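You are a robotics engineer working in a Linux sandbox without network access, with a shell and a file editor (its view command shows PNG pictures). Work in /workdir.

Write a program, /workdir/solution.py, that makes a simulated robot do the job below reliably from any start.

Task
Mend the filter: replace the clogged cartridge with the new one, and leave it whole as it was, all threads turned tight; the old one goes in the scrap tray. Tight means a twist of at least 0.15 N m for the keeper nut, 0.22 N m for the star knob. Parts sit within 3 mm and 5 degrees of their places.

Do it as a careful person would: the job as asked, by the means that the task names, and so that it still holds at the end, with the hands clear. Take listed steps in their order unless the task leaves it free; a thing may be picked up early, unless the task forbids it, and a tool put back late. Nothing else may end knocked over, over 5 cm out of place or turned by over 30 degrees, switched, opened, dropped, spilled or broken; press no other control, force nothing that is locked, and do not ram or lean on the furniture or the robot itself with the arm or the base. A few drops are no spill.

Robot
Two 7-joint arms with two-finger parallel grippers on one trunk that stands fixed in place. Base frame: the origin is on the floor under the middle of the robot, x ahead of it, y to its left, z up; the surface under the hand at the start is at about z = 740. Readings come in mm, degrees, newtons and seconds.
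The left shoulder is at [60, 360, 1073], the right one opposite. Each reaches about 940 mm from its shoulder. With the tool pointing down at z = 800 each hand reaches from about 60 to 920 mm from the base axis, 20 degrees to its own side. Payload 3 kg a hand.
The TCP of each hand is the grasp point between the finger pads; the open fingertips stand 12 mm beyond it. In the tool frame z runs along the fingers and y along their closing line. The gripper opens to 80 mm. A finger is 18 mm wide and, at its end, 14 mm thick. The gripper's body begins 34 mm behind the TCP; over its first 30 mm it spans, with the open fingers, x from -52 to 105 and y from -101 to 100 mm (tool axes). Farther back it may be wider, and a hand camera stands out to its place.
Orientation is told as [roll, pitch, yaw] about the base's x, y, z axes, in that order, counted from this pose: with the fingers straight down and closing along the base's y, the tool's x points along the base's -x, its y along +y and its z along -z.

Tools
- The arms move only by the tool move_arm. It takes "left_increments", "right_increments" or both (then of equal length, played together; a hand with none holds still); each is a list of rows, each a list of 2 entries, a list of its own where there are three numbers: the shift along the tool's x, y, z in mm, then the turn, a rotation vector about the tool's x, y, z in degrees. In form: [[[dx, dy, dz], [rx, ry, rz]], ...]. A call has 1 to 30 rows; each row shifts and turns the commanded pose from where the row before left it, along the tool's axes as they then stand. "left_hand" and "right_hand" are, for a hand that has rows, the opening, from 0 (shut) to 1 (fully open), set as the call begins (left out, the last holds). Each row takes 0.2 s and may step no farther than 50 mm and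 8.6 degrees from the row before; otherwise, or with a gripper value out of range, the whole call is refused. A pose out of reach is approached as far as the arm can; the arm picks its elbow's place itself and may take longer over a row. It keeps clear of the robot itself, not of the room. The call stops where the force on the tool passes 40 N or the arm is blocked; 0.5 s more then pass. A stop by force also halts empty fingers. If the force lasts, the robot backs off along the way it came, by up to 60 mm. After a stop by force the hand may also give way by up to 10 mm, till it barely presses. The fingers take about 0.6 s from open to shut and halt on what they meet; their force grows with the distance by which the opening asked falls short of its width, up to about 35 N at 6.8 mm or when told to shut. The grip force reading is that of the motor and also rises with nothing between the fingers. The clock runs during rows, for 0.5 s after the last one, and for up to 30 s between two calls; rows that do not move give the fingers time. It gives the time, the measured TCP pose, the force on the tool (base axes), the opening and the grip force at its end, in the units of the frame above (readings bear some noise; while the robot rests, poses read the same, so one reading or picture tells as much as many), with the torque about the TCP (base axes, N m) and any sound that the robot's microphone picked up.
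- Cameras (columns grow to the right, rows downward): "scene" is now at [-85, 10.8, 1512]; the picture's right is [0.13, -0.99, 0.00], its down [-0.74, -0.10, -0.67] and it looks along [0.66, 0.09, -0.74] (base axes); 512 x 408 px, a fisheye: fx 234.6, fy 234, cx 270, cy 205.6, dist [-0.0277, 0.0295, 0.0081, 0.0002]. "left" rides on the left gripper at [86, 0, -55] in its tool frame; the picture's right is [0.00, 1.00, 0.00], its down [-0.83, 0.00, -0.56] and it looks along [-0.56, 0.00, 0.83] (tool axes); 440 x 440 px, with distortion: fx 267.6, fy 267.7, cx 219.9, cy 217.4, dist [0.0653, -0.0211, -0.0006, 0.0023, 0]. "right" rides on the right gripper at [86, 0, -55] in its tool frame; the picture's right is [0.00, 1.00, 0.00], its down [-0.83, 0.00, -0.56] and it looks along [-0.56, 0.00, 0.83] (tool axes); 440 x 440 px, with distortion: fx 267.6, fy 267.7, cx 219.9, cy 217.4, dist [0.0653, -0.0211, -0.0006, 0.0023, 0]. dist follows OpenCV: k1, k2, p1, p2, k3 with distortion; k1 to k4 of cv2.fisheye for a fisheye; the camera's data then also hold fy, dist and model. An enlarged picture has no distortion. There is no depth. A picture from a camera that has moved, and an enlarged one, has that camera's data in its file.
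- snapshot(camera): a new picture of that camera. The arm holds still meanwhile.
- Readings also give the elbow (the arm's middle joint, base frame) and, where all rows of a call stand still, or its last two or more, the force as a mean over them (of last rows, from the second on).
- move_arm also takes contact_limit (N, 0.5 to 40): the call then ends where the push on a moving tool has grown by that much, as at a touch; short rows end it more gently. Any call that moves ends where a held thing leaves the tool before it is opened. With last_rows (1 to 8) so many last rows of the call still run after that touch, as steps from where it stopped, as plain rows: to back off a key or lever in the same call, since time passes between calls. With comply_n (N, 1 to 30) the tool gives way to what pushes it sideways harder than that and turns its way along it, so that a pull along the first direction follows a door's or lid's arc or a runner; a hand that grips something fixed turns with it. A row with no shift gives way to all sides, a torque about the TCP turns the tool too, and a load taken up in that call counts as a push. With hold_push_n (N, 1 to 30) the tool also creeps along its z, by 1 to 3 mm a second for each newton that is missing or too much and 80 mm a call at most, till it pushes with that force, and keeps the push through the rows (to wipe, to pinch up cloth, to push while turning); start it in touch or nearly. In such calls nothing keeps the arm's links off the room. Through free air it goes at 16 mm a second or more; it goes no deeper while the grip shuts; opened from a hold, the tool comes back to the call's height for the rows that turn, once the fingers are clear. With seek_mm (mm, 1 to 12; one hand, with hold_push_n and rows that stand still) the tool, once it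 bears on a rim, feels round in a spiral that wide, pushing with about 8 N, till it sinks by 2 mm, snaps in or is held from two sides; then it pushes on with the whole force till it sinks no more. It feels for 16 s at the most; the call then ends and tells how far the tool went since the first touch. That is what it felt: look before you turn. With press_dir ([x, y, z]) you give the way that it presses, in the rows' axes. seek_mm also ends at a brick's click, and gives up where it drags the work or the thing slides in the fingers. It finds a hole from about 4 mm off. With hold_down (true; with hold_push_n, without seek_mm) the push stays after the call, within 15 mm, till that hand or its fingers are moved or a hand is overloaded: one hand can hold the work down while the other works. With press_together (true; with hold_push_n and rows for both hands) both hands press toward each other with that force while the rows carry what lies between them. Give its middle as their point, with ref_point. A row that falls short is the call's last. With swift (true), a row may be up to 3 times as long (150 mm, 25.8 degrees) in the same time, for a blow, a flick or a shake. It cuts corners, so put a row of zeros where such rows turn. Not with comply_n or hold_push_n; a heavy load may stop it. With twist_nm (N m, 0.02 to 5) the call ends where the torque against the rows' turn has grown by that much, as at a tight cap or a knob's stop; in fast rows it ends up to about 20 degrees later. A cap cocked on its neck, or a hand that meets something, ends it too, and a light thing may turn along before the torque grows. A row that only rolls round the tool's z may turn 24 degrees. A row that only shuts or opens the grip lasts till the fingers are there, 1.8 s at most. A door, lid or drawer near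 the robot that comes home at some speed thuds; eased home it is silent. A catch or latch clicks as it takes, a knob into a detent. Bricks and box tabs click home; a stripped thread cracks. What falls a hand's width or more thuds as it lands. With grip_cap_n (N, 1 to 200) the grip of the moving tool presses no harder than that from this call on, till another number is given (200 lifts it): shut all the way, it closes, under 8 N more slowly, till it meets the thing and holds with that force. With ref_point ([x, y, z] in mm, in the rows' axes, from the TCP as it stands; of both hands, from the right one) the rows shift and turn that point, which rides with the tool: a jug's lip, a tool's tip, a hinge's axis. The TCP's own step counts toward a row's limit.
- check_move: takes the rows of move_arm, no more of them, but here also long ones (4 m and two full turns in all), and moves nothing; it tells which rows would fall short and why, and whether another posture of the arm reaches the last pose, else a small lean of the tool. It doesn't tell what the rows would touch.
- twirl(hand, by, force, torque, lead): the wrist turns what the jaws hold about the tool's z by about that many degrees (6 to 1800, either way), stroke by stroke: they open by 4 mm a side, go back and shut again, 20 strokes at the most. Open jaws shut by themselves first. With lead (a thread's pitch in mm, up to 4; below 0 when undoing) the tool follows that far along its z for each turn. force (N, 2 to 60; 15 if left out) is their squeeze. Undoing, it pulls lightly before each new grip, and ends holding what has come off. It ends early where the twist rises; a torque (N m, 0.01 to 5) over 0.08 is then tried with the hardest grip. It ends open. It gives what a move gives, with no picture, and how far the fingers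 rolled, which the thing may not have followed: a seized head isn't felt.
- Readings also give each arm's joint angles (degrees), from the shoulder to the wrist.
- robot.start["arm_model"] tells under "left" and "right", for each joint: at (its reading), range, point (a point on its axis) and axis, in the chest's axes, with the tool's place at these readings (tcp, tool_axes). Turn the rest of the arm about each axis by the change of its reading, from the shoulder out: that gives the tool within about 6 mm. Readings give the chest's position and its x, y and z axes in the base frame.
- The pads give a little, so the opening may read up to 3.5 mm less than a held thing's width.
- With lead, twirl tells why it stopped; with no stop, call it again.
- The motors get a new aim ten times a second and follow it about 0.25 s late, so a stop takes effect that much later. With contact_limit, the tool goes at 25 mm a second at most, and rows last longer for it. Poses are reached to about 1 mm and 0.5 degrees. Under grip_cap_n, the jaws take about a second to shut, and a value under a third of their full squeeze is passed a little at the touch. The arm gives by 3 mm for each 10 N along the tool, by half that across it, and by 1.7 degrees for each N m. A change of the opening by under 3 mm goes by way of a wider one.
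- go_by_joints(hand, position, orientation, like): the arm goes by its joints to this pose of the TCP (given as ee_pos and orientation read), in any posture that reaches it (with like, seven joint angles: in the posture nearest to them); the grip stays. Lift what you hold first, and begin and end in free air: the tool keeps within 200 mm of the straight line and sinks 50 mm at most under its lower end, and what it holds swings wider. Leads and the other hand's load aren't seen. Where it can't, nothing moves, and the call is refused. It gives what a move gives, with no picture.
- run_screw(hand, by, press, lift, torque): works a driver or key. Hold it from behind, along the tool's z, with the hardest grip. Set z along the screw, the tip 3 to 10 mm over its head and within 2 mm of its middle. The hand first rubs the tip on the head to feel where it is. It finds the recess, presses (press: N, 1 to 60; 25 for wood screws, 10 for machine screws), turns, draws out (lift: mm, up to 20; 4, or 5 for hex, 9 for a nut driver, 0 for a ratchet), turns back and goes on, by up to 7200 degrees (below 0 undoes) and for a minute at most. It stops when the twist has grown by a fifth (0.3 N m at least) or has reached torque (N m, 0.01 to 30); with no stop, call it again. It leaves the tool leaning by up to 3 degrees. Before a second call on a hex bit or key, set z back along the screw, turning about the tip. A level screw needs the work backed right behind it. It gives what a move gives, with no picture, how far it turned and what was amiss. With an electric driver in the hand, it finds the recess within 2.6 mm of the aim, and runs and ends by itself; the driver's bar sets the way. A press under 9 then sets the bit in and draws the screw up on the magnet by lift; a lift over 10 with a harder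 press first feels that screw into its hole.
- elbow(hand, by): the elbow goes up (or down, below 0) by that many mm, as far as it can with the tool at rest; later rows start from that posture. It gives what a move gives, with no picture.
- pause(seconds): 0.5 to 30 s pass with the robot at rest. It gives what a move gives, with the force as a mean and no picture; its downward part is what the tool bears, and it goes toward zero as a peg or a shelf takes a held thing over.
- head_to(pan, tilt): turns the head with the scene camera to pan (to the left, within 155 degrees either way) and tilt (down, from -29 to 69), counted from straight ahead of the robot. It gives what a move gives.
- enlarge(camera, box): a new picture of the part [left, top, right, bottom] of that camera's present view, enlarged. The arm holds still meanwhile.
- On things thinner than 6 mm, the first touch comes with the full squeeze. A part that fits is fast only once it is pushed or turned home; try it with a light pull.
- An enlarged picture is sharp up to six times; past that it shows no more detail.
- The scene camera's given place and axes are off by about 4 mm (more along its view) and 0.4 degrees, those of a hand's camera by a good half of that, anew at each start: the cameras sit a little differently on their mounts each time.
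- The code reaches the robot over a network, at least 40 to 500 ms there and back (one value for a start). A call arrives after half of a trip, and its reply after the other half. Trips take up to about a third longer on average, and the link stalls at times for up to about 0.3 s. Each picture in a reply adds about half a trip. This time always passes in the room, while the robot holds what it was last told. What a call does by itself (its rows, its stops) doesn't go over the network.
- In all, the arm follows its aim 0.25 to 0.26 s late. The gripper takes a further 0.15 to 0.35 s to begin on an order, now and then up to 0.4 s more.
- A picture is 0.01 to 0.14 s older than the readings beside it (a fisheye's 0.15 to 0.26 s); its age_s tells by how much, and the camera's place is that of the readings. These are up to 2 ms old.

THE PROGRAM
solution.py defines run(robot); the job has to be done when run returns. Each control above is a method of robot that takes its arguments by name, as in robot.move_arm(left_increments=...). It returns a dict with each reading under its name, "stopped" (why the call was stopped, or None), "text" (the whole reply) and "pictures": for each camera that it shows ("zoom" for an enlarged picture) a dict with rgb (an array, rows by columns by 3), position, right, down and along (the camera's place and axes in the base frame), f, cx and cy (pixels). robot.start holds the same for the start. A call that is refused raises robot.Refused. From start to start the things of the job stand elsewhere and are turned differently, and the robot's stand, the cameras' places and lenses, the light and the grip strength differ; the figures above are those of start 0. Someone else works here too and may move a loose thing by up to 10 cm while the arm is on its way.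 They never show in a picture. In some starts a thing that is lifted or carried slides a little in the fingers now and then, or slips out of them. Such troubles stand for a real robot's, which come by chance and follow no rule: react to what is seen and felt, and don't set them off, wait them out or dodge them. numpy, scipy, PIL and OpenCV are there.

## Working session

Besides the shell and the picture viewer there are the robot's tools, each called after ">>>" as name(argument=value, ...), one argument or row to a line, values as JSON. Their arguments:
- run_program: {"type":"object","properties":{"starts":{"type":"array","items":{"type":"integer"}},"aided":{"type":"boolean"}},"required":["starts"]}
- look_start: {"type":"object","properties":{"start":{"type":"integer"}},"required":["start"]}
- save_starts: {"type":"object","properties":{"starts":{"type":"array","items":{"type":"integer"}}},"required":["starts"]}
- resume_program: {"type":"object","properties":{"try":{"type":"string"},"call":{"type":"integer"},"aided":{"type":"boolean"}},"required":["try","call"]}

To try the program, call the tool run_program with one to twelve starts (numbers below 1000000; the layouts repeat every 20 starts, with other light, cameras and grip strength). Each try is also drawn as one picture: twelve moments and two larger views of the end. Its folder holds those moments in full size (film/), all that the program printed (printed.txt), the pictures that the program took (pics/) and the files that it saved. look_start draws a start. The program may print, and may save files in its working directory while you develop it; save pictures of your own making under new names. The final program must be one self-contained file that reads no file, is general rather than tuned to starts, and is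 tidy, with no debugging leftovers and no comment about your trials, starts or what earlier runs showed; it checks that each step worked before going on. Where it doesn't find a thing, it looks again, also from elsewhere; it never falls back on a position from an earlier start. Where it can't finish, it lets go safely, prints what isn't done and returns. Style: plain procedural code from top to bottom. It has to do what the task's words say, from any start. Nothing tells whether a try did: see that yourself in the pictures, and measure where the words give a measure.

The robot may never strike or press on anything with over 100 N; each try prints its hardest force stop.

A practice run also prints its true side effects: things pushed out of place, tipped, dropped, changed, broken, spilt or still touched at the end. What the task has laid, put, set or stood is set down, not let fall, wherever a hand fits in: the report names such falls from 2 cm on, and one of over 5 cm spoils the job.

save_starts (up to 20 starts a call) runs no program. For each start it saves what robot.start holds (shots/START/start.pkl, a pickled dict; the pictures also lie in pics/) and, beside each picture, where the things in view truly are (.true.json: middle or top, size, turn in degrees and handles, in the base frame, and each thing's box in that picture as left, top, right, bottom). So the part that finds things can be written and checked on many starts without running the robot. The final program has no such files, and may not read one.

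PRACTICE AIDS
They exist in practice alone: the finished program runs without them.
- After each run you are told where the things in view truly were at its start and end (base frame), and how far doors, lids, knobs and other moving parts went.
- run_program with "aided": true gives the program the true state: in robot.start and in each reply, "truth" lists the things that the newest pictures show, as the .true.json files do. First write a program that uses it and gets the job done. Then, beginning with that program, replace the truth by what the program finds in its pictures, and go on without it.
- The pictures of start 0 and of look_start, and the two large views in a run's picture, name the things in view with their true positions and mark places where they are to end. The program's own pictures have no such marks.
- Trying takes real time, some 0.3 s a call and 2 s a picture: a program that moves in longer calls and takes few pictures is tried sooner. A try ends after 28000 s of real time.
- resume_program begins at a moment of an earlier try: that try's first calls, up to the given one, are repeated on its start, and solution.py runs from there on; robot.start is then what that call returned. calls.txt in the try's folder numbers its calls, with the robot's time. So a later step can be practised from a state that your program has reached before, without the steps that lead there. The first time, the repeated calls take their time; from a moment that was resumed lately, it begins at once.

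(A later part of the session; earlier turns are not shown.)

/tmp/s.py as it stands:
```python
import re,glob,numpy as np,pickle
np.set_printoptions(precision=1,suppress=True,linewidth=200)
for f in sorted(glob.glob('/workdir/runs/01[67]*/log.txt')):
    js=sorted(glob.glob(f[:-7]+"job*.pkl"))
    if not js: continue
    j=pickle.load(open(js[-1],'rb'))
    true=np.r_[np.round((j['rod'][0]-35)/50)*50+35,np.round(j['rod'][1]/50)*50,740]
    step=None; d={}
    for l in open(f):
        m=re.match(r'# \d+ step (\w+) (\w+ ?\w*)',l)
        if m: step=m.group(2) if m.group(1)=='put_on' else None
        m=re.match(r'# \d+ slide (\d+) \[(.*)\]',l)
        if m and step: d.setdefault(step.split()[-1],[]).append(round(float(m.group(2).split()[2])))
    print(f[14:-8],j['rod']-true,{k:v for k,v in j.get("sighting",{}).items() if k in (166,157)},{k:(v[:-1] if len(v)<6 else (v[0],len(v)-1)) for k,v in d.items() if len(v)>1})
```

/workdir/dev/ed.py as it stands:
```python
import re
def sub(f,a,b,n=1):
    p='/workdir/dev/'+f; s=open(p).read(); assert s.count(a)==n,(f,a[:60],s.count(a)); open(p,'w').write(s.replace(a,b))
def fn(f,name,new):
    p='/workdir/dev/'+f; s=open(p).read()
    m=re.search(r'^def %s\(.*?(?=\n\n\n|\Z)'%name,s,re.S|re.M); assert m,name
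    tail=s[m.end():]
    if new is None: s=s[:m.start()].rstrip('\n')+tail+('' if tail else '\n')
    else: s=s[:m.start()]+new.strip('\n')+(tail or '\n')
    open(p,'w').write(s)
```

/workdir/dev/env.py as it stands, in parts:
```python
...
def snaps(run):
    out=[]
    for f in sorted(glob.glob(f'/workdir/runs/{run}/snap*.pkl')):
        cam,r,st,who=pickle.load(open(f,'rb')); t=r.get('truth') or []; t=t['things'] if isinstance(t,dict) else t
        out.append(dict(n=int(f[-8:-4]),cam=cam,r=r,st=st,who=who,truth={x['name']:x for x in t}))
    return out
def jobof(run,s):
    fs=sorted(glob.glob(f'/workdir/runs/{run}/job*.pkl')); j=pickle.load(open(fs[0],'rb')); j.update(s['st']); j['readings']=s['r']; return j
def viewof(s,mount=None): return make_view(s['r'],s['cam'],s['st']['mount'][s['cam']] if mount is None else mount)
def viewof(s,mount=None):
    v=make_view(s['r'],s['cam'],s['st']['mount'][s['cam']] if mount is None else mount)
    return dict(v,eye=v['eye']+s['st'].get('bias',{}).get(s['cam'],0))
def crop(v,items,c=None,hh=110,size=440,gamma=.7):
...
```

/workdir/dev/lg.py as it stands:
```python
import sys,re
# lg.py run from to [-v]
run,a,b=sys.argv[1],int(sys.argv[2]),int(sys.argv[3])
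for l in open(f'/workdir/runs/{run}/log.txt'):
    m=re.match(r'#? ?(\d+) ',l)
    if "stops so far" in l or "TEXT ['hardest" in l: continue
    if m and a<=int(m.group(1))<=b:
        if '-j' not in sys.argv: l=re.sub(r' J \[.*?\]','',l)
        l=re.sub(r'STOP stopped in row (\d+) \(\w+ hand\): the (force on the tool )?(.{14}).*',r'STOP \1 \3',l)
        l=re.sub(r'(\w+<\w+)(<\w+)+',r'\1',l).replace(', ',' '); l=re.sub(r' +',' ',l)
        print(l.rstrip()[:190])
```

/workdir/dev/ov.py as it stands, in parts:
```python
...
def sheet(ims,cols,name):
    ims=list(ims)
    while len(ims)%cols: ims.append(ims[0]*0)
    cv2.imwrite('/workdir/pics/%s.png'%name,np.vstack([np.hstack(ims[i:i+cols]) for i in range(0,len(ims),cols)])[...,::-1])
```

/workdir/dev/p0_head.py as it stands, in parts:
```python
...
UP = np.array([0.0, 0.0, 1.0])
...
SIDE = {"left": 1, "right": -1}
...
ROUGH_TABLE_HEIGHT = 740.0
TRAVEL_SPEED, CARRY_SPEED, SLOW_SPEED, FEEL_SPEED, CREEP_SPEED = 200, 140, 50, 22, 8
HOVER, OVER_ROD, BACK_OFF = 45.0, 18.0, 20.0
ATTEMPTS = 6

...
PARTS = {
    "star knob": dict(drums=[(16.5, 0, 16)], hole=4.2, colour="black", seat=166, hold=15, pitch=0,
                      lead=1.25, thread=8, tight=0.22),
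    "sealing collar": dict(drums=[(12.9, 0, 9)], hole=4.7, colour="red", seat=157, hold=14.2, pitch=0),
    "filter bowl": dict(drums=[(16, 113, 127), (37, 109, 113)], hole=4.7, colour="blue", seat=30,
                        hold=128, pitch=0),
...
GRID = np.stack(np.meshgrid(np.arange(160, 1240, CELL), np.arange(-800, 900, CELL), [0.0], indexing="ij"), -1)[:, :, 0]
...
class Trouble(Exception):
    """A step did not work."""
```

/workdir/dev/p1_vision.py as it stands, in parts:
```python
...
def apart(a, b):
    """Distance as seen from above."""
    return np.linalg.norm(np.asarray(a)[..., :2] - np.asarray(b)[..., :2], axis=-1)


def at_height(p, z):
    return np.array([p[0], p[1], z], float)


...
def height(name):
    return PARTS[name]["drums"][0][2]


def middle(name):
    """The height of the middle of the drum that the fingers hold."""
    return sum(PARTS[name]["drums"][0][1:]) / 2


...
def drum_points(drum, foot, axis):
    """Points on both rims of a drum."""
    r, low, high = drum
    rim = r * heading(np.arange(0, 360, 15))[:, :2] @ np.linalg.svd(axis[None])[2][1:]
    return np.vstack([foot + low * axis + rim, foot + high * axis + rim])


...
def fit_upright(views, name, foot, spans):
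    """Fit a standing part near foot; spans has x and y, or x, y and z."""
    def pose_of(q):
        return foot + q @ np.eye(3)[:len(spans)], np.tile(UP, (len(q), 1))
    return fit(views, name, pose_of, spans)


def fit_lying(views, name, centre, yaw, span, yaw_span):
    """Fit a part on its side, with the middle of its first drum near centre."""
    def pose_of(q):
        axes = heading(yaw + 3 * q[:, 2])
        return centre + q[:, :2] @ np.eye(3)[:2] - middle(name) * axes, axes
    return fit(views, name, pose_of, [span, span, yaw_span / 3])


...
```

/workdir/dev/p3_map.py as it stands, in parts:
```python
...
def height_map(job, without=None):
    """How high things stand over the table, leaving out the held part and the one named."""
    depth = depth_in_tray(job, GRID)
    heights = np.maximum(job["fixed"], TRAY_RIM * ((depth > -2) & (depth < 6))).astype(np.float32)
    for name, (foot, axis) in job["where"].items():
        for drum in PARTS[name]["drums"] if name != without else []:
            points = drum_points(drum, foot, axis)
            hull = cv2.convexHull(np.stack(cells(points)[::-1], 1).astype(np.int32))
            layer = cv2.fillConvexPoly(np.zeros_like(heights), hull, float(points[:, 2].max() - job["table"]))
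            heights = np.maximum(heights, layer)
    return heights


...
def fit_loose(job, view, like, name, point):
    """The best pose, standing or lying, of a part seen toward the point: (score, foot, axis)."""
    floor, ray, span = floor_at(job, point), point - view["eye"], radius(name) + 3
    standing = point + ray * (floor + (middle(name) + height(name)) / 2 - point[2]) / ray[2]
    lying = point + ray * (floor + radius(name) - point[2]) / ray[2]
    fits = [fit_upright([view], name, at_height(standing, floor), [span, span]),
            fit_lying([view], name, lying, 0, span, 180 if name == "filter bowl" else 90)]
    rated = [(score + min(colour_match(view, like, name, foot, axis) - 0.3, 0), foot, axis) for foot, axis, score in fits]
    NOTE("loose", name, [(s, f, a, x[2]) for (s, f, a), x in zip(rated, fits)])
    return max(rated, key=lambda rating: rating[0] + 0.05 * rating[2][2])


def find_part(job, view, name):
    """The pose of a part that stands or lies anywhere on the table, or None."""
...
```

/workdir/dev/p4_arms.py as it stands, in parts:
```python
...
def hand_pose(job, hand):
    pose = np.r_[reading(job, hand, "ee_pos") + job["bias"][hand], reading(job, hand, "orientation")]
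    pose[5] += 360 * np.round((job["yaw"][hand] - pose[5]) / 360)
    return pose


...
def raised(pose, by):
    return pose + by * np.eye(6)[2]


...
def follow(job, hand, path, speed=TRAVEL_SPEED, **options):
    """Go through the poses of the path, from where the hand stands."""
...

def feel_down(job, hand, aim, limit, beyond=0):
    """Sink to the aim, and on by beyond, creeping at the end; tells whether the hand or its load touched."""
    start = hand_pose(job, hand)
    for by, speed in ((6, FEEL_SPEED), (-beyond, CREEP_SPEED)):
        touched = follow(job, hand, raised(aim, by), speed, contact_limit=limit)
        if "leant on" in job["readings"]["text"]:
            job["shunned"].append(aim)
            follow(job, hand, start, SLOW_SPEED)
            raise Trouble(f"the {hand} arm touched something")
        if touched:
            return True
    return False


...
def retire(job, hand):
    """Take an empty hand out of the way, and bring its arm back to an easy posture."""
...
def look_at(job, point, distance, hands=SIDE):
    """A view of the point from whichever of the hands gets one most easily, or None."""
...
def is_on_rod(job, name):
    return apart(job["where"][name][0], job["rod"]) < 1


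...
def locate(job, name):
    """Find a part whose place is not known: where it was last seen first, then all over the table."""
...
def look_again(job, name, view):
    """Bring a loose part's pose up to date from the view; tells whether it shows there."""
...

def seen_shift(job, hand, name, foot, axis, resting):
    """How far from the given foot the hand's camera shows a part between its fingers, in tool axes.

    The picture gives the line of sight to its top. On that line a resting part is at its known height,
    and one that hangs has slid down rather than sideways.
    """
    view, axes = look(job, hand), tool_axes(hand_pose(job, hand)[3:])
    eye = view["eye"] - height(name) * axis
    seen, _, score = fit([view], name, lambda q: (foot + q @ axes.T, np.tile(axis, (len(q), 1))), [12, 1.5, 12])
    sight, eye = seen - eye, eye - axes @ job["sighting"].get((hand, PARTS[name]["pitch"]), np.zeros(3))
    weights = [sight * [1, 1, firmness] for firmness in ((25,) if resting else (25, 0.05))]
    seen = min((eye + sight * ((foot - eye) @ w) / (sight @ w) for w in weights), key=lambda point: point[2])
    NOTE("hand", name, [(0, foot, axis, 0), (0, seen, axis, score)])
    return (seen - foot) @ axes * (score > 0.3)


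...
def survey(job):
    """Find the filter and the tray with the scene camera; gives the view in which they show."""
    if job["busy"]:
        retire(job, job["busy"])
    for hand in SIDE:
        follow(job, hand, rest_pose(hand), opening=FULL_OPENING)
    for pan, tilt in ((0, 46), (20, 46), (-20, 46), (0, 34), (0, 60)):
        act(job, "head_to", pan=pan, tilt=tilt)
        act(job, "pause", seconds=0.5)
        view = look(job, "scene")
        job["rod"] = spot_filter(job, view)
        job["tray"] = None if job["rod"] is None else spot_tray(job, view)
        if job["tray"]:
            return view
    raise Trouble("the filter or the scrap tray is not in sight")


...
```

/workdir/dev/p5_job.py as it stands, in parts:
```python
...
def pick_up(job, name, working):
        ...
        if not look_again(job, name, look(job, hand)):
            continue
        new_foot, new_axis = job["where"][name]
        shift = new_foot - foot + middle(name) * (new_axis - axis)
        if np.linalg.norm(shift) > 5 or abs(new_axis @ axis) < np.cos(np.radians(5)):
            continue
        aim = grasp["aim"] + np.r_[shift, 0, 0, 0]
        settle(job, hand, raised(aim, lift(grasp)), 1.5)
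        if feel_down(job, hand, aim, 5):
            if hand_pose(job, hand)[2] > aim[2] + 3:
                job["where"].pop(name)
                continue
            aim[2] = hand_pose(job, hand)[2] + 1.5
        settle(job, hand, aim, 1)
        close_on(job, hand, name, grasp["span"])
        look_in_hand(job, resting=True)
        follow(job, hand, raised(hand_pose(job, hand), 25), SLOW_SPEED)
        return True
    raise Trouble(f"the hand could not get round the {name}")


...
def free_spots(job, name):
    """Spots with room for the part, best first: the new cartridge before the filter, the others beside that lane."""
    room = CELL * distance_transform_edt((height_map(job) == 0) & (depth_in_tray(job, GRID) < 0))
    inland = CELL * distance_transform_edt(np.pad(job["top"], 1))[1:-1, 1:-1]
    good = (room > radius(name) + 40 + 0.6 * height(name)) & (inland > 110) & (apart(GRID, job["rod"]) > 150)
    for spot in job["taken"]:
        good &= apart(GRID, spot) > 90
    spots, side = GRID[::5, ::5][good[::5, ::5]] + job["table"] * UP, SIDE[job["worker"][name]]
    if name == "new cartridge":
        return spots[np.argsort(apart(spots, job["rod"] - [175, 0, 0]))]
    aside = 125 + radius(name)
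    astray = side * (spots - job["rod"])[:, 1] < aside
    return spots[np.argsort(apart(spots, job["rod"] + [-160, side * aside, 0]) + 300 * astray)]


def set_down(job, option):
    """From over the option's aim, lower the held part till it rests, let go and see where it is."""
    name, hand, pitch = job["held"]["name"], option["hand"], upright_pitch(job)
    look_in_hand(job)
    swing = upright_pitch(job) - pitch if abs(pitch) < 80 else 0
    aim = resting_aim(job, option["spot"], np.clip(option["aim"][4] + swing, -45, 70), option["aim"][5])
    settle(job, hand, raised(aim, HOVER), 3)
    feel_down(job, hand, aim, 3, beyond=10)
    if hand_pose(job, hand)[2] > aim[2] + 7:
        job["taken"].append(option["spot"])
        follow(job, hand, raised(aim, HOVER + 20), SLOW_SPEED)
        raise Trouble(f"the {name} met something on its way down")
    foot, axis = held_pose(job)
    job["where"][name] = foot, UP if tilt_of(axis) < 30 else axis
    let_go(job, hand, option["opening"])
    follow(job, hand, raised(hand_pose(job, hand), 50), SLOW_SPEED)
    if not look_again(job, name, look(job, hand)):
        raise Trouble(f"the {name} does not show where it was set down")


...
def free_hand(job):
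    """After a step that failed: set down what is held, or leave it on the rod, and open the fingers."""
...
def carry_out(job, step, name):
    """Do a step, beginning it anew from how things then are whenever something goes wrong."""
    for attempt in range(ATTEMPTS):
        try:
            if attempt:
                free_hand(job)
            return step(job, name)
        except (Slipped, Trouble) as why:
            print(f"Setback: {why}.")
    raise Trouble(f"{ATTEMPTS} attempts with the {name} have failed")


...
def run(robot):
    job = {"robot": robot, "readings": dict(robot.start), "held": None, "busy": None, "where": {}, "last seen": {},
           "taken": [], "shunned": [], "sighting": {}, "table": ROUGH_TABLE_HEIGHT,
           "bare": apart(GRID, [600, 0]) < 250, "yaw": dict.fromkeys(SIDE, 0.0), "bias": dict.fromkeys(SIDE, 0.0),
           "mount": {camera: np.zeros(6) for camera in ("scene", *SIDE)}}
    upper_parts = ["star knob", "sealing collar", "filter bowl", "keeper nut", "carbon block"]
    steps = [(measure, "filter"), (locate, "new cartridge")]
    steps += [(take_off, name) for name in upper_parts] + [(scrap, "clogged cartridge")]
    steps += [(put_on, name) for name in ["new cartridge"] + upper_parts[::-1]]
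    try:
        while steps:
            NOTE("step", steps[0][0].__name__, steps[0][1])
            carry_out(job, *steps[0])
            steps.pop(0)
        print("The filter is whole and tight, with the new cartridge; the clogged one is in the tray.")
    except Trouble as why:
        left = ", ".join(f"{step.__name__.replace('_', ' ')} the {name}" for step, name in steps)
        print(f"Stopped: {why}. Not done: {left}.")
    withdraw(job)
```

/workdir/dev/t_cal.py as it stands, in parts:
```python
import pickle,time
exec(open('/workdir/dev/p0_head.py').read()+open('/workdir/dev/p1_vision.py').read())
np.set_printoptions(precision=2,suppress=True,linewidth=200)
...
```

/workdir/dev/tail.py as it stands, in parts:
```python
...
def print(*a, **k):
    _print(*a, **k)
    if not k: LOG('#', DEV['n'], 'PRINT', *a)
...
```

```bash
cd /workdir && cat dev/p1_vision.py | sed -n 60,235p; cat dev/ov.py; cat > /tmp/v.py <<'E'
exec(open('/workdir/dev/env.py').read())
run='021_start27'; S={s['n']:s for s in snaps(run)}
f,a=S[554]['st']['where']['filter bowl']; print(f,a)
sheet([crop(viewof(S[n]),[('filter bowl',f,a)],c=(220,220),hh=220) for n in (523,526,541,550)],'v')
E
python3 /tmp/v.py
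```

```text
    rim = r * heading(np.arange(0, 360, 15))[:, :2] @ np.linalg.svd(axis[None])[2][1:]
    return np.vstack([foot + low * axis + rim, foot + high * axis + rim])


def hull_points(name, foot, axis):
    return drum_points((radius(name), 0, height(name)), foot, axis)


# ---------------------------------------------------------------- pictures

def project(view, points):
    local = (points - view["eye"]) @ view["axes"]
    return local[..., :2] / np.maximum(local[..., 2:], 1.0) * view["f"] + view["centre"]


def sample(image, pixels, outside=0.0):
    return map_coordinates(image, [pixels[..., 1], pixels[..., 0]], order=1, cval=outside)


def blank(image, view, points, value=0):
    """Paint over what the points span in the view."""
    corners = np.clip(project(view, points), -5000, 5000)
    cv2.fillConvexPoly(image, cv2.convexHull(np.round(corners).astype(np.int32)), value)


def remount(view, mount):
    """The view with the camera's mounting error (shift, rotation vector) taken out."""
    eye, axes = view["given"]
    return dict(view, eye=eye + axes @ mount[:3], axes=axes @ Rotation.from_rotvec(mount[3:]).as_matrix())


def make_view(reply, camera, mount):
    """A picture without distortion, with a mask of what the camera's own gripper does not hide."""
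    pic = reply["pictures"][camera]
    lens = np.array([[pic["f"], 0, pic["cx"]], [0, pic.get("fy", pic["f"]), pic["cy"]], [0, 0, 1]])
    size = pic["rgb"].shape[1::-1]
    model = cv2.fisheye if pic.get("model") == "fisheye" else cv2
    dist = np.array(pic.get("dist", [0] * 4), float)
    maps = model.initUndistortRectifyMap(lens, dist, np.eye(3), lens, size, cv2.CV_32F)
    rgb = cv2.remap(np.asarray(pic["rgb"], np.float32), *maps, cv2.INTER_LINEAR, borderMode=cv2.BORDER_REPLICATE)
    given = np.array(pic["position"], float), np.stack([pic["right"], pic["down"], pic["along"]], 1)
    free = np.zeros(size[::-1], np.float32)
    free[2:-2, 2:-2] = 1
    view = remount(dict(rgb=rgb, f=np.diag(lens)[:2], centre=lens[:2, 2], given=given, free=free, made={}), mount)
    if camera in SIDE:
        tcp, tool = np.array(reply[camera + "_ee_pos"]), tool_axes(reply[camera + "_orientation"])
        gap = reply[camera + "_opening"] / 2
        pad = box_points((-10, 10), (gap - 0.5, gap + 15.5), (-8, 13), 99)
        root = box_points((-12, 12), (gap + 11, gap + 28), (-36, -20), 99)
        shank = np.vstack([box_points((-10, 10), (gap + 7, gap + 16), (-8, -4), 99), root])
        palm = box_points((-18, 20), (0, 100), (-50, -32), 99)
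        for solid, side in itertools.product((pad, shank, palm), (1, -1)):
            blank(free, view, tcp + (solid * [1, side, 1]) @ tool.T)
    return view


def from_above(view, image, z):
    """The image laid on the map, as if all that it shows were at height z."""
    return sample(image * view["free"], project(view, GRID + z * UP))


def likeness(job, view, colour):
    """How much each pixel has the colour, 0 to 1. The table sets what counts as grey."""
    pixels = project(view, GRID[job["bare"]][::7] + job["table"] * UP)
    columns, rows = pixels[sample(view["free"], pixels) > 0.5].astype(int).T
    grey = np.median(view["rgb"][rows, columns] if len(rows) > 50 else view["rgb"].reshape(-1, 3), 0)
    shade = (cv2.GaussianBlur(view["rgb"], (0, 0), 0.7) + 5) / (grey + 5)
    r, g, b = np.moveaxis(shade, -1, 0)
    low, high = shade.min(2), shade.max(2)
    nearby = cv2.medianBlur((np.clip(low[::4, ::4], 0.6, 1) * 250).astype(np.uint8), 41) / 250
    light = cv2.resize(nearby, low.shape[::-1])
    tests = {
        "black": lambda: [(0.85 - high) / 0.45, (0.26 - high + low) / 0.1],
        "white": lambda: [(low / light - 1.12) / 0.3, (1.45 - high / low) / 0.15],
        "grey": lambda: [(low - 0.45) / 0.1, (1.9 - high) / 0.1, (1.2 - high / low) / 0.06],
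        "blue": lambda: [(b / r - 1.35) / 0.4, (b / g - 1.1) / 0.2],
        "green": lambda: [(g / r - 1.15) / 0.2, (g / b - 1.15) / 0.2],
        "orange": lambda: [(r / b - 2) / 0.6, (r / g - 1.45) / 0.25, (r - 0.6) / 0.2],
        "red": lambda: [(r / g - 1.9) / 0.9, (r - 0.6) / 0.2],
        "brown": lambda: [(r / b - 1.4) / 0.4, (r / g - 1.15) / 0.15, np.maximum(2 - r / g, 0.8 - r) / 0.25],
    }
    return np.clip(np.min(tests[colour](), 0), 0, 1).astype(np.float32)


def edge_map(view, blur):
    """Gradient tensor (xx, xy, yy), scaled to be near 1 on the crest of any clear edge."""
    if blur not in view["made"]:
        smooth = cv2.GaussianBlur(np.sqrt(view["rgb"] + 10), (0, 0), blur)
        gx, gy = cv2.Sobel(smooth, -1, 1, 0) / 8, cv2.Sobel(smooth, -1, 0, 1) / 8
        xx, xy, yy = (gx * gx).sum(2), (gx * gy).sum(2), (gy * gy).sum(2)
        span = 2 * int(2 * blur) + 1
        crest = cv2.GaussianBlur(cv2.dilate(xx + yy, np.ones((span, span))), (0, 0), blur) + (0.2 / blur) ** 2
        view["made"][blur] = xx / crest, xy / crest, yy / crest
    return view["made"][blur]


def outline(name, feet, axes, eye):
    """For many poses at once: points on the part's edges, steps along these, and which ones show."""
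    feet, axes = feet[:, None], axes[:, None]
    rise = np.sum((eye - feet) * axes, -1, keepdims=True)
    out = eye - feet - rise * axes
    away = np.linalg.norm(out, axis=-1, keepdims=True)
    front = unit(out)
    across = np.cross(axes, front)
    angle = np.linspace(0, 2 * np.pi, 41)[:-1, None]
    spoke = np.cos(angle) * front + np.sin(angle) * across
    along = np.cross(axes, spoke) * angle[1]
    pieces = []
    for r, low, high in PARTS[name]["drums"]:
        near = away * np.cos(angle) > r
        pieces.append((feet + high * axes + r * spoke, r * along, near | (rise > high)))
        pieces.append((feet + low * axes + r * spoke, r * along, near | (rise < low)))
        cos = np.minimum(r / np.maximum(away, 1e-6), 1)
        levels = low + (high - low) * (np.arange(8)[:, None] + 0.5) / 8
        for side in (1, -1):
            flank = feet + r * (cos * front + side * np.sqrt(1 - cos ** 2) * across)
            pieces.append((flank + levels * axes, axes * (high - low) / 8, away > r))
    hole, ends = PARTS[name]["hole"], (height(name), PARTS[name]["drums"][-1][1])
    mouth, far_end = np.where(rise > height(name), *ends), np.where(rise < height(name), *ends)
    facing = (rise > height(name)) | (rise < 0)
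    rim, step = hole * spoke[:, ::2], 3 * hole * along[:, ::2]
    passage = rim + (out - rim) * (ends[0] - ends[1]) / (abs(rise - far_end) + 1e-6)
    pieces.append((feet + mouth * axes + rim, step, facing))
    pieces.append((feet + far_end * axes + rim, step, facing & (np.linalg.norm(passage, axis=-1, keepdims=True) < hole)))
    points = np.concatenate([p for p, _, _ in pieces], 1)
    steps = np.concatenate([np.broadcast_to(s, p.shape) for p, s, _ in pieces], 1)
    shows = np.concatenate([np.broadcast_to(v[..., 0], p.shape[:2]) for p, _, v in pieces], 1)
    return points, steps, shows


def edge_score(view, name, feet, axes, blur):
    """The share of the part's edges, for each pose, that the picture bears out."""
    points, steps, shows = outline(name, feet, axes, view["eye"])
    pixels = project(view, points)
    run = project(view, points + 0.1 * steps) - pixels
    weight = np.linalg.norm(run, axis=-1) * shows
    tx, ty = np.moveaxis(unit(run), -1, 0)
    xx, xy, yy = (sample(m, pixels) for m in edge_map(view, blur))
    strength = np.maximum((ty * ty - tx * tx) * (xx - yy) - 4 * tx * ty * xy, 0) / np.sqrt(xx + yy + 1e-6)
    seen = weight * sample(view["free"], pixels)
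    return (strength * seen).sum(1) / np.maximum(seen.sum(1), 0.45 * weight.sum(1) + 1e-9)


def fit(views, name, pose_of, spans):
    """Search, coarse to fine, for the numbers within +-spans whose pose_of matches the edges best.

    One unit of each number should move the edges by about a millimetre. Gives foot, axis and score.
    """
    spans = np.array(spans, float)
    beam = np.zeros((1, len(spans)))
    foot, axis = (v[0] for v in pose_of(beam))
    pixel = min(np.linalg.norm(foot + height(name) * axis - v["eye"]) / v["f"][0] for v in views)
    step, reach = 3.0 * pixel, spans
    while np.prod(2 * np.ceil(reach / step) + 1) > 3000:
        step *= 1.2
    while True:
        ticks = [np.arange(-n, n + 1) * step for n in np.ceil(reach / step - 1e-6)]
        trial = (beam[:, None] + np.array(list(itertools.product(*ticks)))).reshape(-1, len(spans))
        trial = np.unique(np.clip(trial, -spans, spans).round(4), axis=0)
        feet, axes = pose_of(trial)
        blur = float(np.clip(np.round(0.6 * step / pixel), 1, 4))
        score = np.mean([edge_score(v, name, feet, axes, blur) for v in views], 0)
        order = np.argsort(-score)
        if step < 0.15 * pixel:
            return feet[order[0]], axes[order[0]], score[order[0]]
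        beam = trial[order[:6 if step > pixel else 2]]
        step /= 2
        reach = np.full(len(spans), step)


def fit_upright(views, name, foot, spans):
    """Fit a standing part near foot; spans has x and y, or x, y and z."""
    def pose_of(q):
        return foot + q @ np.eye(3)[:len(spans)], np.tile(UP, (len(q), 1))
    return fit(views, name, pose_of, spans)

def overlay(v,items,mask=None):
    im=cv2.resize(v['rgb'].astype(np.uint8),None,fx=1,fy=1).copy()
    cv2.drawContours(im,cv2.findContours((v['free']*(1 if mask is None else mask)>.5).astype(np.uint8),cv2.RETR_LIST,cv2.CHAIN_APPROX_NONE)[0],-1,(0,255,255),1)
    for (n,f,a),c in zip(items,[(255,0,0),(0,255,0),(255,0,255),(255,255,0)]*5):
        P,_,sh=outline(n,f[None],a[None],v['eye'])
        for u in project(v,P[0][sh[0]]): cv2.circle(im,tuple(np.clip(np.round(u*8),-9999,9999).astype(int)),5,c,-1,cv2.LINE_AA,3)
    return im[::-1,::-1]
def sheet(ims,cols,name):
    ims=list(ims)
    while len(ims)%cols: ims.append(ims[0]*0)
    cv2.imwrite('/workdir/pics/%s.png'%name,np.vstack([np.hstack(ims[i:i+cols]) for i in range(0,len(ims),cols)])[...,::-1])
[679.15 173.93 777.45] [-0.55 -0.84 -0.  ]Traceback (most recent call last):
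  File "/tmp/v.py", line 4, in <module>
    sheet([crop(viewof(S[n]),[('filter bowl',f,a)],c=(220,220),hh=220) for n in (523,526,541,550)],'v')
    ~~~~~^^^^^^^^^^^^^^^^^^^^^^^^^^^^^^^^^^^^^^^^^^^^^^^^^^^^^^^^^^^^^^^^^^^^^^^^^^^^^^^^^^^^^^^^^^^^^^
TypeError: sheet() missing 1 required positional argument: 'name'
```

View /workdir/pics/v.png

```text
The path /workdir/pics/v.png does not exist. Please provide a valid path.
```

```bash
cd /workdir && sed -i "s/,'v')/,4,'v')/" /tmp/v.py && python3 /tmp/v.py; sed -n 236,270p dev/p1_vision.py
```

```text
[679.15 173.93 777.45] [-0.55 -0.84 -0.  ]

def fit_lying(views, name, centre, yaw, span, yaw_span):
    """Fit a part on its side, with the middle of its first drum near centre."""
    def pose_of(q):
        axes = heading(yaw + 3 * q[:, 2])
        return centre + q[:, :2] @ np.eye(3)[:2] - middle(name) * axes, axes
    return fit(views, name, pose_of, [span, span, yaw_span / 3])


def colour_match(view, like, name, foot, axis):
    """How much more of the part's colour lies within its outline than around it."""
    inside = np.zeros(like.shape, np.uint8)
    for drum in PARTS[name]["drums"]:
        blank(inside, view, drum_points(drum, foot, axis), 1)
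    around = (cv2.dilate(inside, np.ones((9, 9))) - inside) * view["free"]
    seen = inside * view["free"]
    return (like * seen).sum() / max(seen.sum(), 0.5 * inside.sum(), 50) - (like * around).sum() / (around.sum() + 1)


def solve_mount(views, guess, doubt):
    """From views of the knob on the filter: the camera's mounting error, the knob's top, the misfit."""
    mount, top, rise = np.zeros(6), guess, height("star knob") * UP
    for spans in ([12, 12, 9], [2, 2], [1, 1]):
        fits = [fit_upright([remount(v, mount)], "star knob", top - rise, spans) for v in views]
        marks = [(v, project(remount(v, mount), foot + rise)) for v, (foot, _, score) in zip(views, fits) if score > 0.35]
        if len(marks) < max(3, len(views) - 2):
            return mount, top, np.inf

        def misses(x):
            pixels = [project(remount(v, x[:6]), x[6:]) - mark for v, mark in marks]
            return np.r_[np.ravel(pixels) / 0.6, x[:3] / 2.5, x[3:6] / 0.005, (x[6:] - guess) / doubt]

        best = least_squares(misses, np.r_[mount, top], loss="soft_l1", x_scale=[1] * 3 + [0.005] * 3 + [1] * 3)
        mount, top = best.x[:6], best.x[6:]
    return mount, top, 0.6 * np.mean(abs(best.fun[:-9]))
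```

View /workdir/pics/v.png

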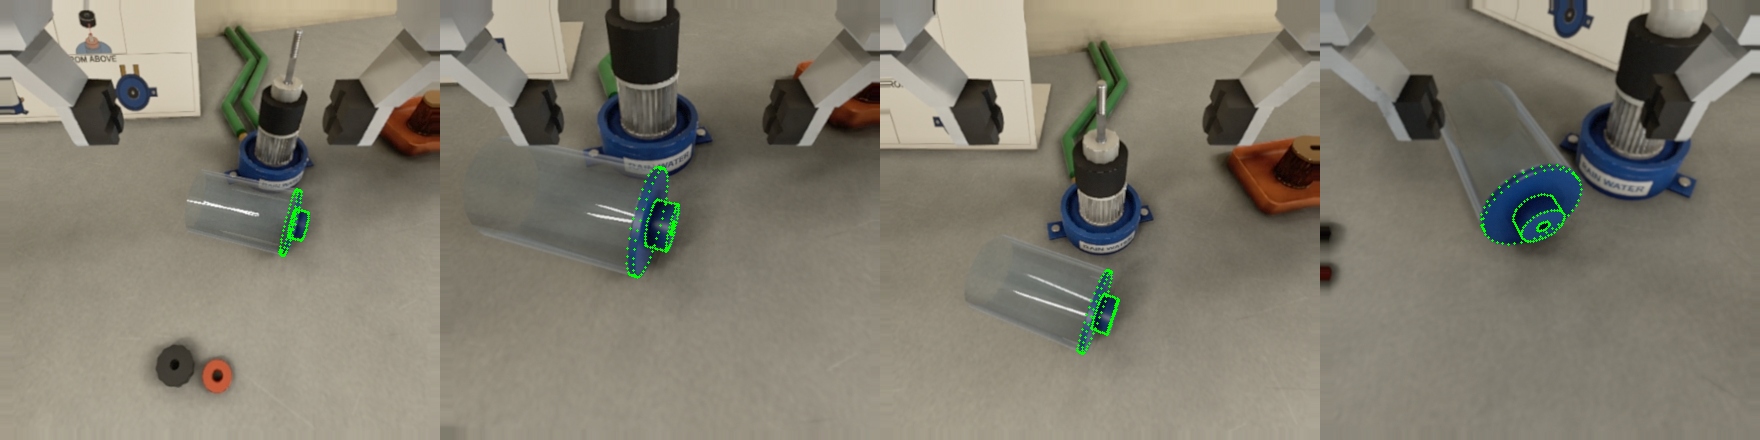

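```bash
cd /workdir && cat > /tmp/e3.py <<'E'
exec(open('/workdir/dev/ed.py').read())
fn('p4_arms.py','feel_down','''
def feel_down(job, hand, aim, limit, leeway, beyond=0):
    """Sink to the aim and by beyond past it, creeping at the end; tells whether the hand or its load touched.

    At a touch more than leeway over the aim, or one of the arm, the hand rises again and the aim is shunned.
    """
    start = hand_pose(job, hand)
    for by, speed in ((6, FEEL_SPEED), (-beyond, CREEP_SPEED)):
        touched = follow(job, hand, raised(aim, by), speed, contact_limit=limit)
        if "leant on" in job["readings"]["text"] or (touched and hand_pose(job, hand)[2] > aim[2] + leeway):
            job["shunned"].append(aim)
            follow(job, hand, start, SLOW_SPEED)
            raise Trouble(f"the {hand} arm met something on its way down")
        if touched:
            return True
    return False
''')
sub('p5_job.py','''        if feel_down(job, hand, aim, 5):
            if hand_pose(job, hand)[2] > aim[2] + 3:
                job["where"].pop(name)
                continue
''','''        if feel_down(job, hand, aim, limit=5, leeway=3):
''')
sub('p5_job.py','''    feel_down(job, hand, aim, 3, beyond=10)
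    if hand_pose(job, hand)[2] > aim[2] + 7:
        job["taken"].append(option["spot"])
        follow(job, hand, raised(aim, HOVER + 20), SLOW_SPEED)
        raise Trouble(f"the {name} met something on its way down")
''','''    feel_down(job, hand, aim, limit=3, leeway=7, beyond=10)
''')
sub('p5_job.py','''    for spot in job["taken"]:
        good &= apart(GRID, spot) > 90
''','''    for aim in job["shunned"]:
        good &= apart(GRID, aim) > 90
''')
sub('p5_job.py','''"taken": [], "shunned": [], "sighting": {}, "table": ROUGH_TABLE_HEIGHT,
           "bare": apart(GRID, [600, 0]) < 250, "yaw"''','''"shunned": [], "sighting": {}, "table": ROUGH_TABLE_HEIGHT, "bare": apart(GRID, [600, 0]) < 250,
           "yaw"''')
sub('p3_map.py','''        for drum in PARTS[name]["drums"] if name != without else []:
            points = drum_points(drum, foot, axis)
''','''        for r, _, top in PARTS[name]["drums"] if name != without else []:
            points = drum_points((r, 0, top), foot, axis)
''')
sub('p3_map.py','''    fits = [fit_upright([view], name, at_height(standing, floor), [span, span]),
            fit_lying([view], name, lying, 0, span, 180 if name == "filter bowl" else 90)]
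''','''    fits = [fit_upright([view], name, at_height(standing, floor), [span, span])]
    yaws = range(0, 360 if name == "filter bowl" else 180, 90)
    fits += [fit_lying([view], name, lying, yaw, leeway, 48) for yaw in yaws for leeway in (span, span / 3)]
''')
sub('p4_arms.py','''def seen_shift(''','''def take_stock(job):
    """See where each loose part now is: a fall, a touch or someone else may have moved it."""
    for name in [name for name in job["where"] if not is_on_rod(job, name)]:
        foot, axis = job["where"][name]
        look_again(job, name, look_at(job, foot + middle(name) * axis, 260))
        locate(job, name)


def seen_shift(''')
sub('p4_arms.py','''        retire(job, job["busy"])
    for hand in SIDE:
        follow(''','''        retire(job, job["busy"])
    job["where"] = {}
    for hand in SIDE:
        follow(''')
sub('p5_job.py','''            if attempt:
                free_hand(job)
''','''            if attempt:
                free_hand(job)
                take_stock(job)
''')
sub('p0_head.py','ATTEMPTS = 6','ATTEMPTS = 8')
E
python3 /tmp/e3.py; cat > /tmp/t3.py <<'E'
exec(open('/workdir/dev/env.py').read())
run='021_start27'; S={s['n']:s for s in snaps(run)}; n='filter bowl'
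f,a=S[554]['st']['where'][n]
for k in (523,526,532,538,541,547,550):
    j=jobof(run,S[k]); v=viewof(S[k]); j['where'].pop(n,None)
    t=time.time(); r=find_part(j,v,n); t1=time.time()-t
    j['where'][n]=(f,a); t=time.time(); ok=look_again(j,n,v)
    print(k,r and r[0]-f,round(t1,1),ok and j['where'][n][0]-f,round(time.time()-t,1))
E
python3 /tmp/t3.py; cat dev/t_find.py | head -40; nproc
```

```text
523 [-0.69  0.08  0.  ] 1.4 [-0.57  0.04  0.  ] 1.1
526 [-1.16 -0.2   0.  ] 1.8 [-1.29 -0.12  0.  ] 1.7
532 [-0.67 -0.29  0.  ] 1.9 [-0.96 -0.06  0.  ] 1.8
538 [-0.82 -0.29  0.  ] 1.8 [-0.77 -0.36  0.  ] 1.7
541 [-1.24 -0.19  0.  ] 1.5 [-1.22 -0.22  0.  ] 1.3
547 [-0.6   0.22  0.  ] 1.4 [-0.73  0.35  0.  ] 1.3
550 [-0.12  0.1   0.  ] 1.8 [ 0.1  -0.07  0.  ] 1.8
import pickle,time,sys,glob
exec(''.join(open(f).read() for f in sorted(glob.glob('/workdir/dev/p[0-3]_*.py'))))
np.set_printoptions(precision=1,suppress=True,linewidth=200)
C=[]
def NOTE(*a): C.extend(a[2])
def mkjob(s):
    st=pickle.load(open(f'/workdir/shots/{s}/start.pkl','rb'))
    job=dict(table=740.,bare=apart(GRID,(600,0))<250); v=make_view(st,'scene',np.zeros(6)); job['rod']=spot_filter(job,v); chart_table(job,v); job['tray']=spot_tray(job,v); return job
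def test(f,hand,job,names=None):
    p,r,t=pickle.load(open(f,'rb')); r=dict(r,pictures={hand:p}); v=make_view(r,hand,np.zeros(6))
    t=t['things'] if isinstance(t,dict) else t
    T={x['name']:x for x in t}
    job['where']={n:(np.array(x['centre'])-UP*height(n)/2,UP) for n,x in T.items() if n in PARTS}
    out=[]
    for n in names or PARTS:
        tr=T.get(n); loose=tr is not None and apart(tr['centre'],job['rod'])>30
        w=job['where']
        if tr and not loose: continue
        C.clear(); t0=time.time(); g=find_part(job,v,n); dt=time.time()-t0
        if g is None and not loose: continue
        e=None if g is None else np.linalg.norm(g[0]+height(n)/2*g[1]-(tr['centre'] if tr else 0))
        out.append('%s %s %s'%(n[:6],'MISS' if g is None else 'ok' if e<5 else 'WRONG',' '.join('%d/%d'%(100*x[0],100*x[3]) for x in sorted(C,key=lambda x:-x[0])[:2])))
    print(f[24:-4],'; '.join(out))
j=mkjob(0)
for f in ['005_start0/bowl2','005_start0/collar2','005_start0/knob','005_start0/nuttop','007_start0/carb2','007_start0/nut2','007_start0/old3','007_start0/old0','007_start0/new3']: test('/workdir/runs/'+f+'.pkl','right',j)
test('/workdir/runs/011_start4/lost.pkl','left',mkjob(4))
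for s in (1,2,3,5,6,7,9,10,13,14):
    j=mkjob(s)
    for k in ('far0_0','near0_0'): test(f'/workdir/runs/011_start{s}/{k}.pkl','left',j)
2
```

```bash
cd /workdir && cat > dev/t_loose.py <<'E'
exec(open('/workdir/dev/env.py').read())
import re
R=[]
def NOTE(k,n,r=None,*a):
    if k=='loose': R.append(r)
res={}
for run in sys.argv[1:]:
    want={}
    for l in open(f'/workdir/runs/{run}/log.txt'):
        m=re.match(r'# (\d+) loose (\w+ \w+)',l)
        if m: want[int(m.group(1))]=m.group(2)
    for s in snaps(run):
        n=want.get(s['n']); t=s['truth'].get(n)
        if not t or t['tilt']>10: continue
        j=jobof(run,s); v=viewof(s); c=np.array(t['centre']); j['where'][n]=(c-UP*height(n)/2,UP); R.clear()
        ok=look_again(j,n,v); r=R[0]
        res.setdefault(n,[]).append((r[0][0],max(x[0] for x in r[1:])))
        if not ok or r[0][0]-res[n][-1][1]<0.05: print(run,s['n'],n,s['who'][5:40],np.array(res[n][-1]))
for n,v in res.items():
    v=np.array(v); print(n,len(v),'stand',np.percentile(v[:,0],[0,5,50]),'lying',np.percentile(v[:,1],[50,100]),'margin',(v[:,0]-v[:,1]).min().round(2))
E
(python3 dev/t_loose.py 021_start{16,17,18,21,26} > /tmp/a.txt &  python3 dev/t_loose.py 021_start{28,29,30,32,35,39} > /tmp/b.txt; wait); cat /tmp/a.txt /tmp/b.txt; sed -i 's/01\[67\]\*/021*/' /tmp/s.py; sed -i 's/{k:v for k,v in j.get("sighting",{}).items() if k in (166,157)}/[v[::2] for v in j["sighting"].values()]/' /tmp/s.py; python3 /tmp/s.py | sed 's/array//g'
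```

```text
new cartridge 28 stand [0.65 0.66 0.73] lying [0.45 0.52] margin 0.13
star knob 10 stand [0.63 0.63 0.68] lying [0.42 0.45] margin 0.2
sealing collar 10 stand [0.75 0.75 0.79] lying [0.46 0.48] margin 0.27
filter bowl 10 stand [0.69 0.7  0.73] lying [0.28 0.33] margin 0.4
keeper nut 15 stand [0.68 0.71 0.77] lying [0.37 0.47] margin 0.31
carbon block 11 stand [0.63 0.66 0.79] lying [0.38 0.56] margin 0.24
clogged cartridge 9 stand [0.57 0.58 0.65] lying [0.36 0.5 ] margin 0.13
new cartridge 30 stand [0.55 0.61 0.72] lying [0.43 0.5 ] margin 0.13
star knob 12 stand [0.63 0.63 0.67] lying [0.42 0.46] margin 0.19
sealing collar 12 stand [0.76 0.77 0.79] lying [0.46 0.5 ] margin 0.28
filter bowl 12 stand [0.71 0.72 0.74] lying [0.31 0.35] margin 0.38
keeper nut 12 stand [0.73 0.74 0.78] lying [0.39 0.47] margin 0.31
carbon block 12 stand [0.64 0.66 0.78] lying [0.36 0.4 ] margin 0.24
clogged cartridge 6 stand [0.62 0.64 0.73] lying [0.36 0.39] margin 0.24
021_start16 [0.2 0.2 0.9] [([-0.5, -0. ]), ([-0.6, -0.6]), ([-0.5, -1.3])] {'nut': [6], 'collar': [20]}
021_start17 [ 0.3 -0.  -0.4] [([0.4, 0. ]), ([0.7, 0.6]), ([0.4, 0.9])] {'collar': [10]}
021_start18 [0.4 0.1 0.3] [([-0.3, -0. ]), ([0.1, 0.1]), ([0. , 0.1])] {'collar': [11]}
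021_start21 [-0.3 -0.4  0.4] [([-0.5, -0. ]), ([-1. , -0.9]), ([-0.5, -1.2])] {'collar': [19], 'knob': [6]}
021_start26 [-0.4 -0.2 -0.2] [([-0.7, -0. ]), ([0.3, 0.3]), ([0.2, 0.4])] {'collar': [9], 'knob': [6]}
021_start27 [0.  0.6 0.5] [([0.3, 0. ]), ([0.2, 0.2]), ([0.2, 0.5])] {}
021_start28 [0.7 0.  0.3] [([-0.1, -0. ]), ([-0.1, -0.1]), ([-0.1, -0.1])] {}
021_start29 [ 0.  -0.1 -0.6] [([-0.5, -0. ]), ([0.9, 0.8]), ([0.5, 1.2])] {'nut': [6]}
021_start30 [ 0.1 -0.2  0.1] [([-0.4, -0. ]), ([0.1, 0.1]), ([0.1, 0.3])] {'collar': [20]}
021_start32 [ 0.1 -0.2 -0.2] [([0.4, 0. ]), ([0.5, 0.4]), ([0.2, 0.5])] {'collar': [20, 17]}
021_start35 [-0.2  0.3 -1.1] [([-0.1, -0. ]), ([0.3, 0.3]), ([0.6, 1.5])] {}
021_start39 [-0.2  0.4  0.5] [([-0.4, -0. ]), ([0.3, 0.3]), ([0.2, 0.4])] {'cartridge': [100]}
```

```bash
cd /workdir; n=$(grep "knob is tight" runs/021_start35/log.txt | awk '{print $2}'); python3 dev/lg.py 021_start35 $((n-45)) $n | grep -v TEXT | cut -c1-150 | tail -32; for r in runs/021*; do for p in keeper star; do echo -n "$(grep " tight $p" $r/log.txt | wc -l) $(grep " tight $p" $r/log.txt | tail -2 | sed 's/.*\[/[/' | tr -d '\n') "; done; echo; done; grep -h "TRUE" runs/0[12]*/log.txt | grep -o ", [0-9]*)$" | sort | uniq -c | tr '\n' ' '; grep -h TEXT runs/021*/log.txt | cut -d' ' -f4-12 | sed 's/[-0-9.]\+/N/g' | sort | uniq -c | sort -rn | head
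```

```text
# 593 tight star knob [0.17 0.07 0.09 0.05]
594 1360.3 feel_tight<screw_on l [685.3 0.4 920.6] [0.2 0.1 31.5] F [1.4 -1.1 -1.1] Tz 0.14 op 32.0
# 597 tight star knob [0.14 0.06 0.02 0. ]
598 1364.5 feel_tight<screw_on l [685.3 0.4 920.6] [0.0 0.0 28.5] F [3.2 -1.0 0.0] Tz 0.24 op 32.0
# 601 tight star knob [0.24 0.17 0.01 0.11]
602 1368.8 feel_tight<screw_on l [685.3 0.4 920.6] [0.0 0.0 25.7] F [-0.4 0.0 1.7] Tz 0.27 op 32.0
# 605 tight star knob [0.27 0.08 0.02 0.02]
606 1373.0 feel_tight<screw_on l [685.1 0.3 920.4] [-0.1 -0.1 22.9] F [4.7 -2.5 -0.2] Tz 0.3 op 32.0
# 609 tight star knob [0.3 0.08 0.07 0.21]
610 1377.2 feel_tight<screw_on l [685.1 0.3 920.3] [0.0 -0.1 19.8] F [2.0 -1.9 -0.8] Tz 0.25 op 32.0
# 613 tight star knob [0.25 0.04 0.24 0.05]
614 1381.4 feel_tight<screw_on l [685.1 0.3 920.4] [0.0 -0.1 16.9] F [0.9 -1.1 -0.7] Tz 0.23 op 32.0
# 617 tight star knob [0.23 0.23 0.04 0.19]
618 1385.7 feel_tight<screw_on l [685.1 0.3 920.5] [0.1 0.0 13.9] F [-0.4 1.4 0.9] Tz 0.29 op 32.0
# 621 tight star knob [0.29 0.09 0.33 0.15]
622 1390.1 feel_tight<screw_on l [685.1 0.3 920.3] [0.0 -0.1 11.0] F [0.0 -0.1 -0.4] Tz 0.35 op 32.0
# 625 tight star knob [0.35 0.02 0.06 0.12]
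626 1394.3 feel_tight<screw_on l [685.0 0.3 920.1] [0.0 0.0 8.0] F [0.5 -3.2 0.1] Tz 0.33 op 32.1
# 629 tight star knob [0.33 0.33 0.02 0.52]
630 1398.7 feel_tight<screw_on l [684.9 0.3 920.0] [0.0 0.0 5.2] F [0.9 -2.0 -0.5] Tz 0.18 op 31.7
# 633 tight star knob [0.18 0.64 0.15 0.29]
634 1403.0 feel_tight<screw_on l [685.2 0.3 920.1] [0.0 0.1 2.2] F [-0.4 0.3 0.1] Tz 0.75 op 32.1
# 637 tight star knob [0.75 0.69 0.08 0.29]
638 1407.4 screw_on<put_on l [685.1 0.2 920.1] [0.0 0.1 1.1] F [0.5 -0.4 0.5] Tz 0.01 op 47.1
# 638 PRINT The star knob is tight: 0.64 N m.
3 [0.36 0.37 0.08 0.21][0.23 0.13 0.48 0.11] 8 [0.26 0.33 0.17 0.42][0.4  0.45 0.31 0.34] 
4 [0.19 0.29 0.1  0.09][0.46 0.43 0.04 0.28] 8 [0.38 0.38 0.1  0.22][0.48 0.09 0.22 0.27] 
6 [0.31 0.1  0.28 0.3 ][0.42 0.39 0.36 0.32] 9 [0.38 0.45 0.24 0.24][0.43 0.07 0.02 0.1 ] 
6 [0.28 0.24 0.31 0.09][0.33 0.4  0.29 0.1 ] 9 [0.33 0.23 0.18 0.02][0.61 0.24 0.46 0.4 ] 
4 [0.39 0.24 0.21 0.16][0.48 0.49 0.11 0.1 ] 15 [0.41 0.27 0.   0.13][0.57 0.09 0.33 0.21] 
4 [0.27 0.26 0.4  0.33][0.42 0.3  0.42 0.3 ] 0  
4 [0.15 0.35 0.12 0.3 ][0.44 0.43 0.39 0.33] 10 [0.51 0.13 0.1  0.05][0.54 0.42 0.07 0.35] 
2 [0.36 0.33 0.17 0.01][0.41 0.05 0.13 0.14] 9 [0.32 0.17 0.3  0.02][0.45 0.11 0.24 0.2 ] 
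6 [0.2  0.22 0.16 0.  ][0.65 0.03 0.41 0.28] 9 [0.47 0.27 0.19 0.19][0.45 0.22 0.15 0.24] 
4 [0.   0.13 0.23 0.15][0.38 0.16 0.51 0.51] 16 [0.1  0.28 0.03 0.09][0.45 0.19 0.19 0.12] 
7 [0.4  0.15 0.07 0.  ][0.46 0.32 0.12 0.12] 13 [0.18 0.64 0.15 0.29][0.75 0.69 0.08 0.29] 
2 [0.32 0.14 0.23 0.31][0.39 0.1  0.38 0.33] 15 [0.52 0.03 0.12 0.07][0.51 0.41 0.46 0.19] 
   2353 , 0)     107 , 1)      14 , 2)       3 , 3)      18 , 90)       6 ['the left tool went since the first touch: [N,
      2 ['heard: thud']
```

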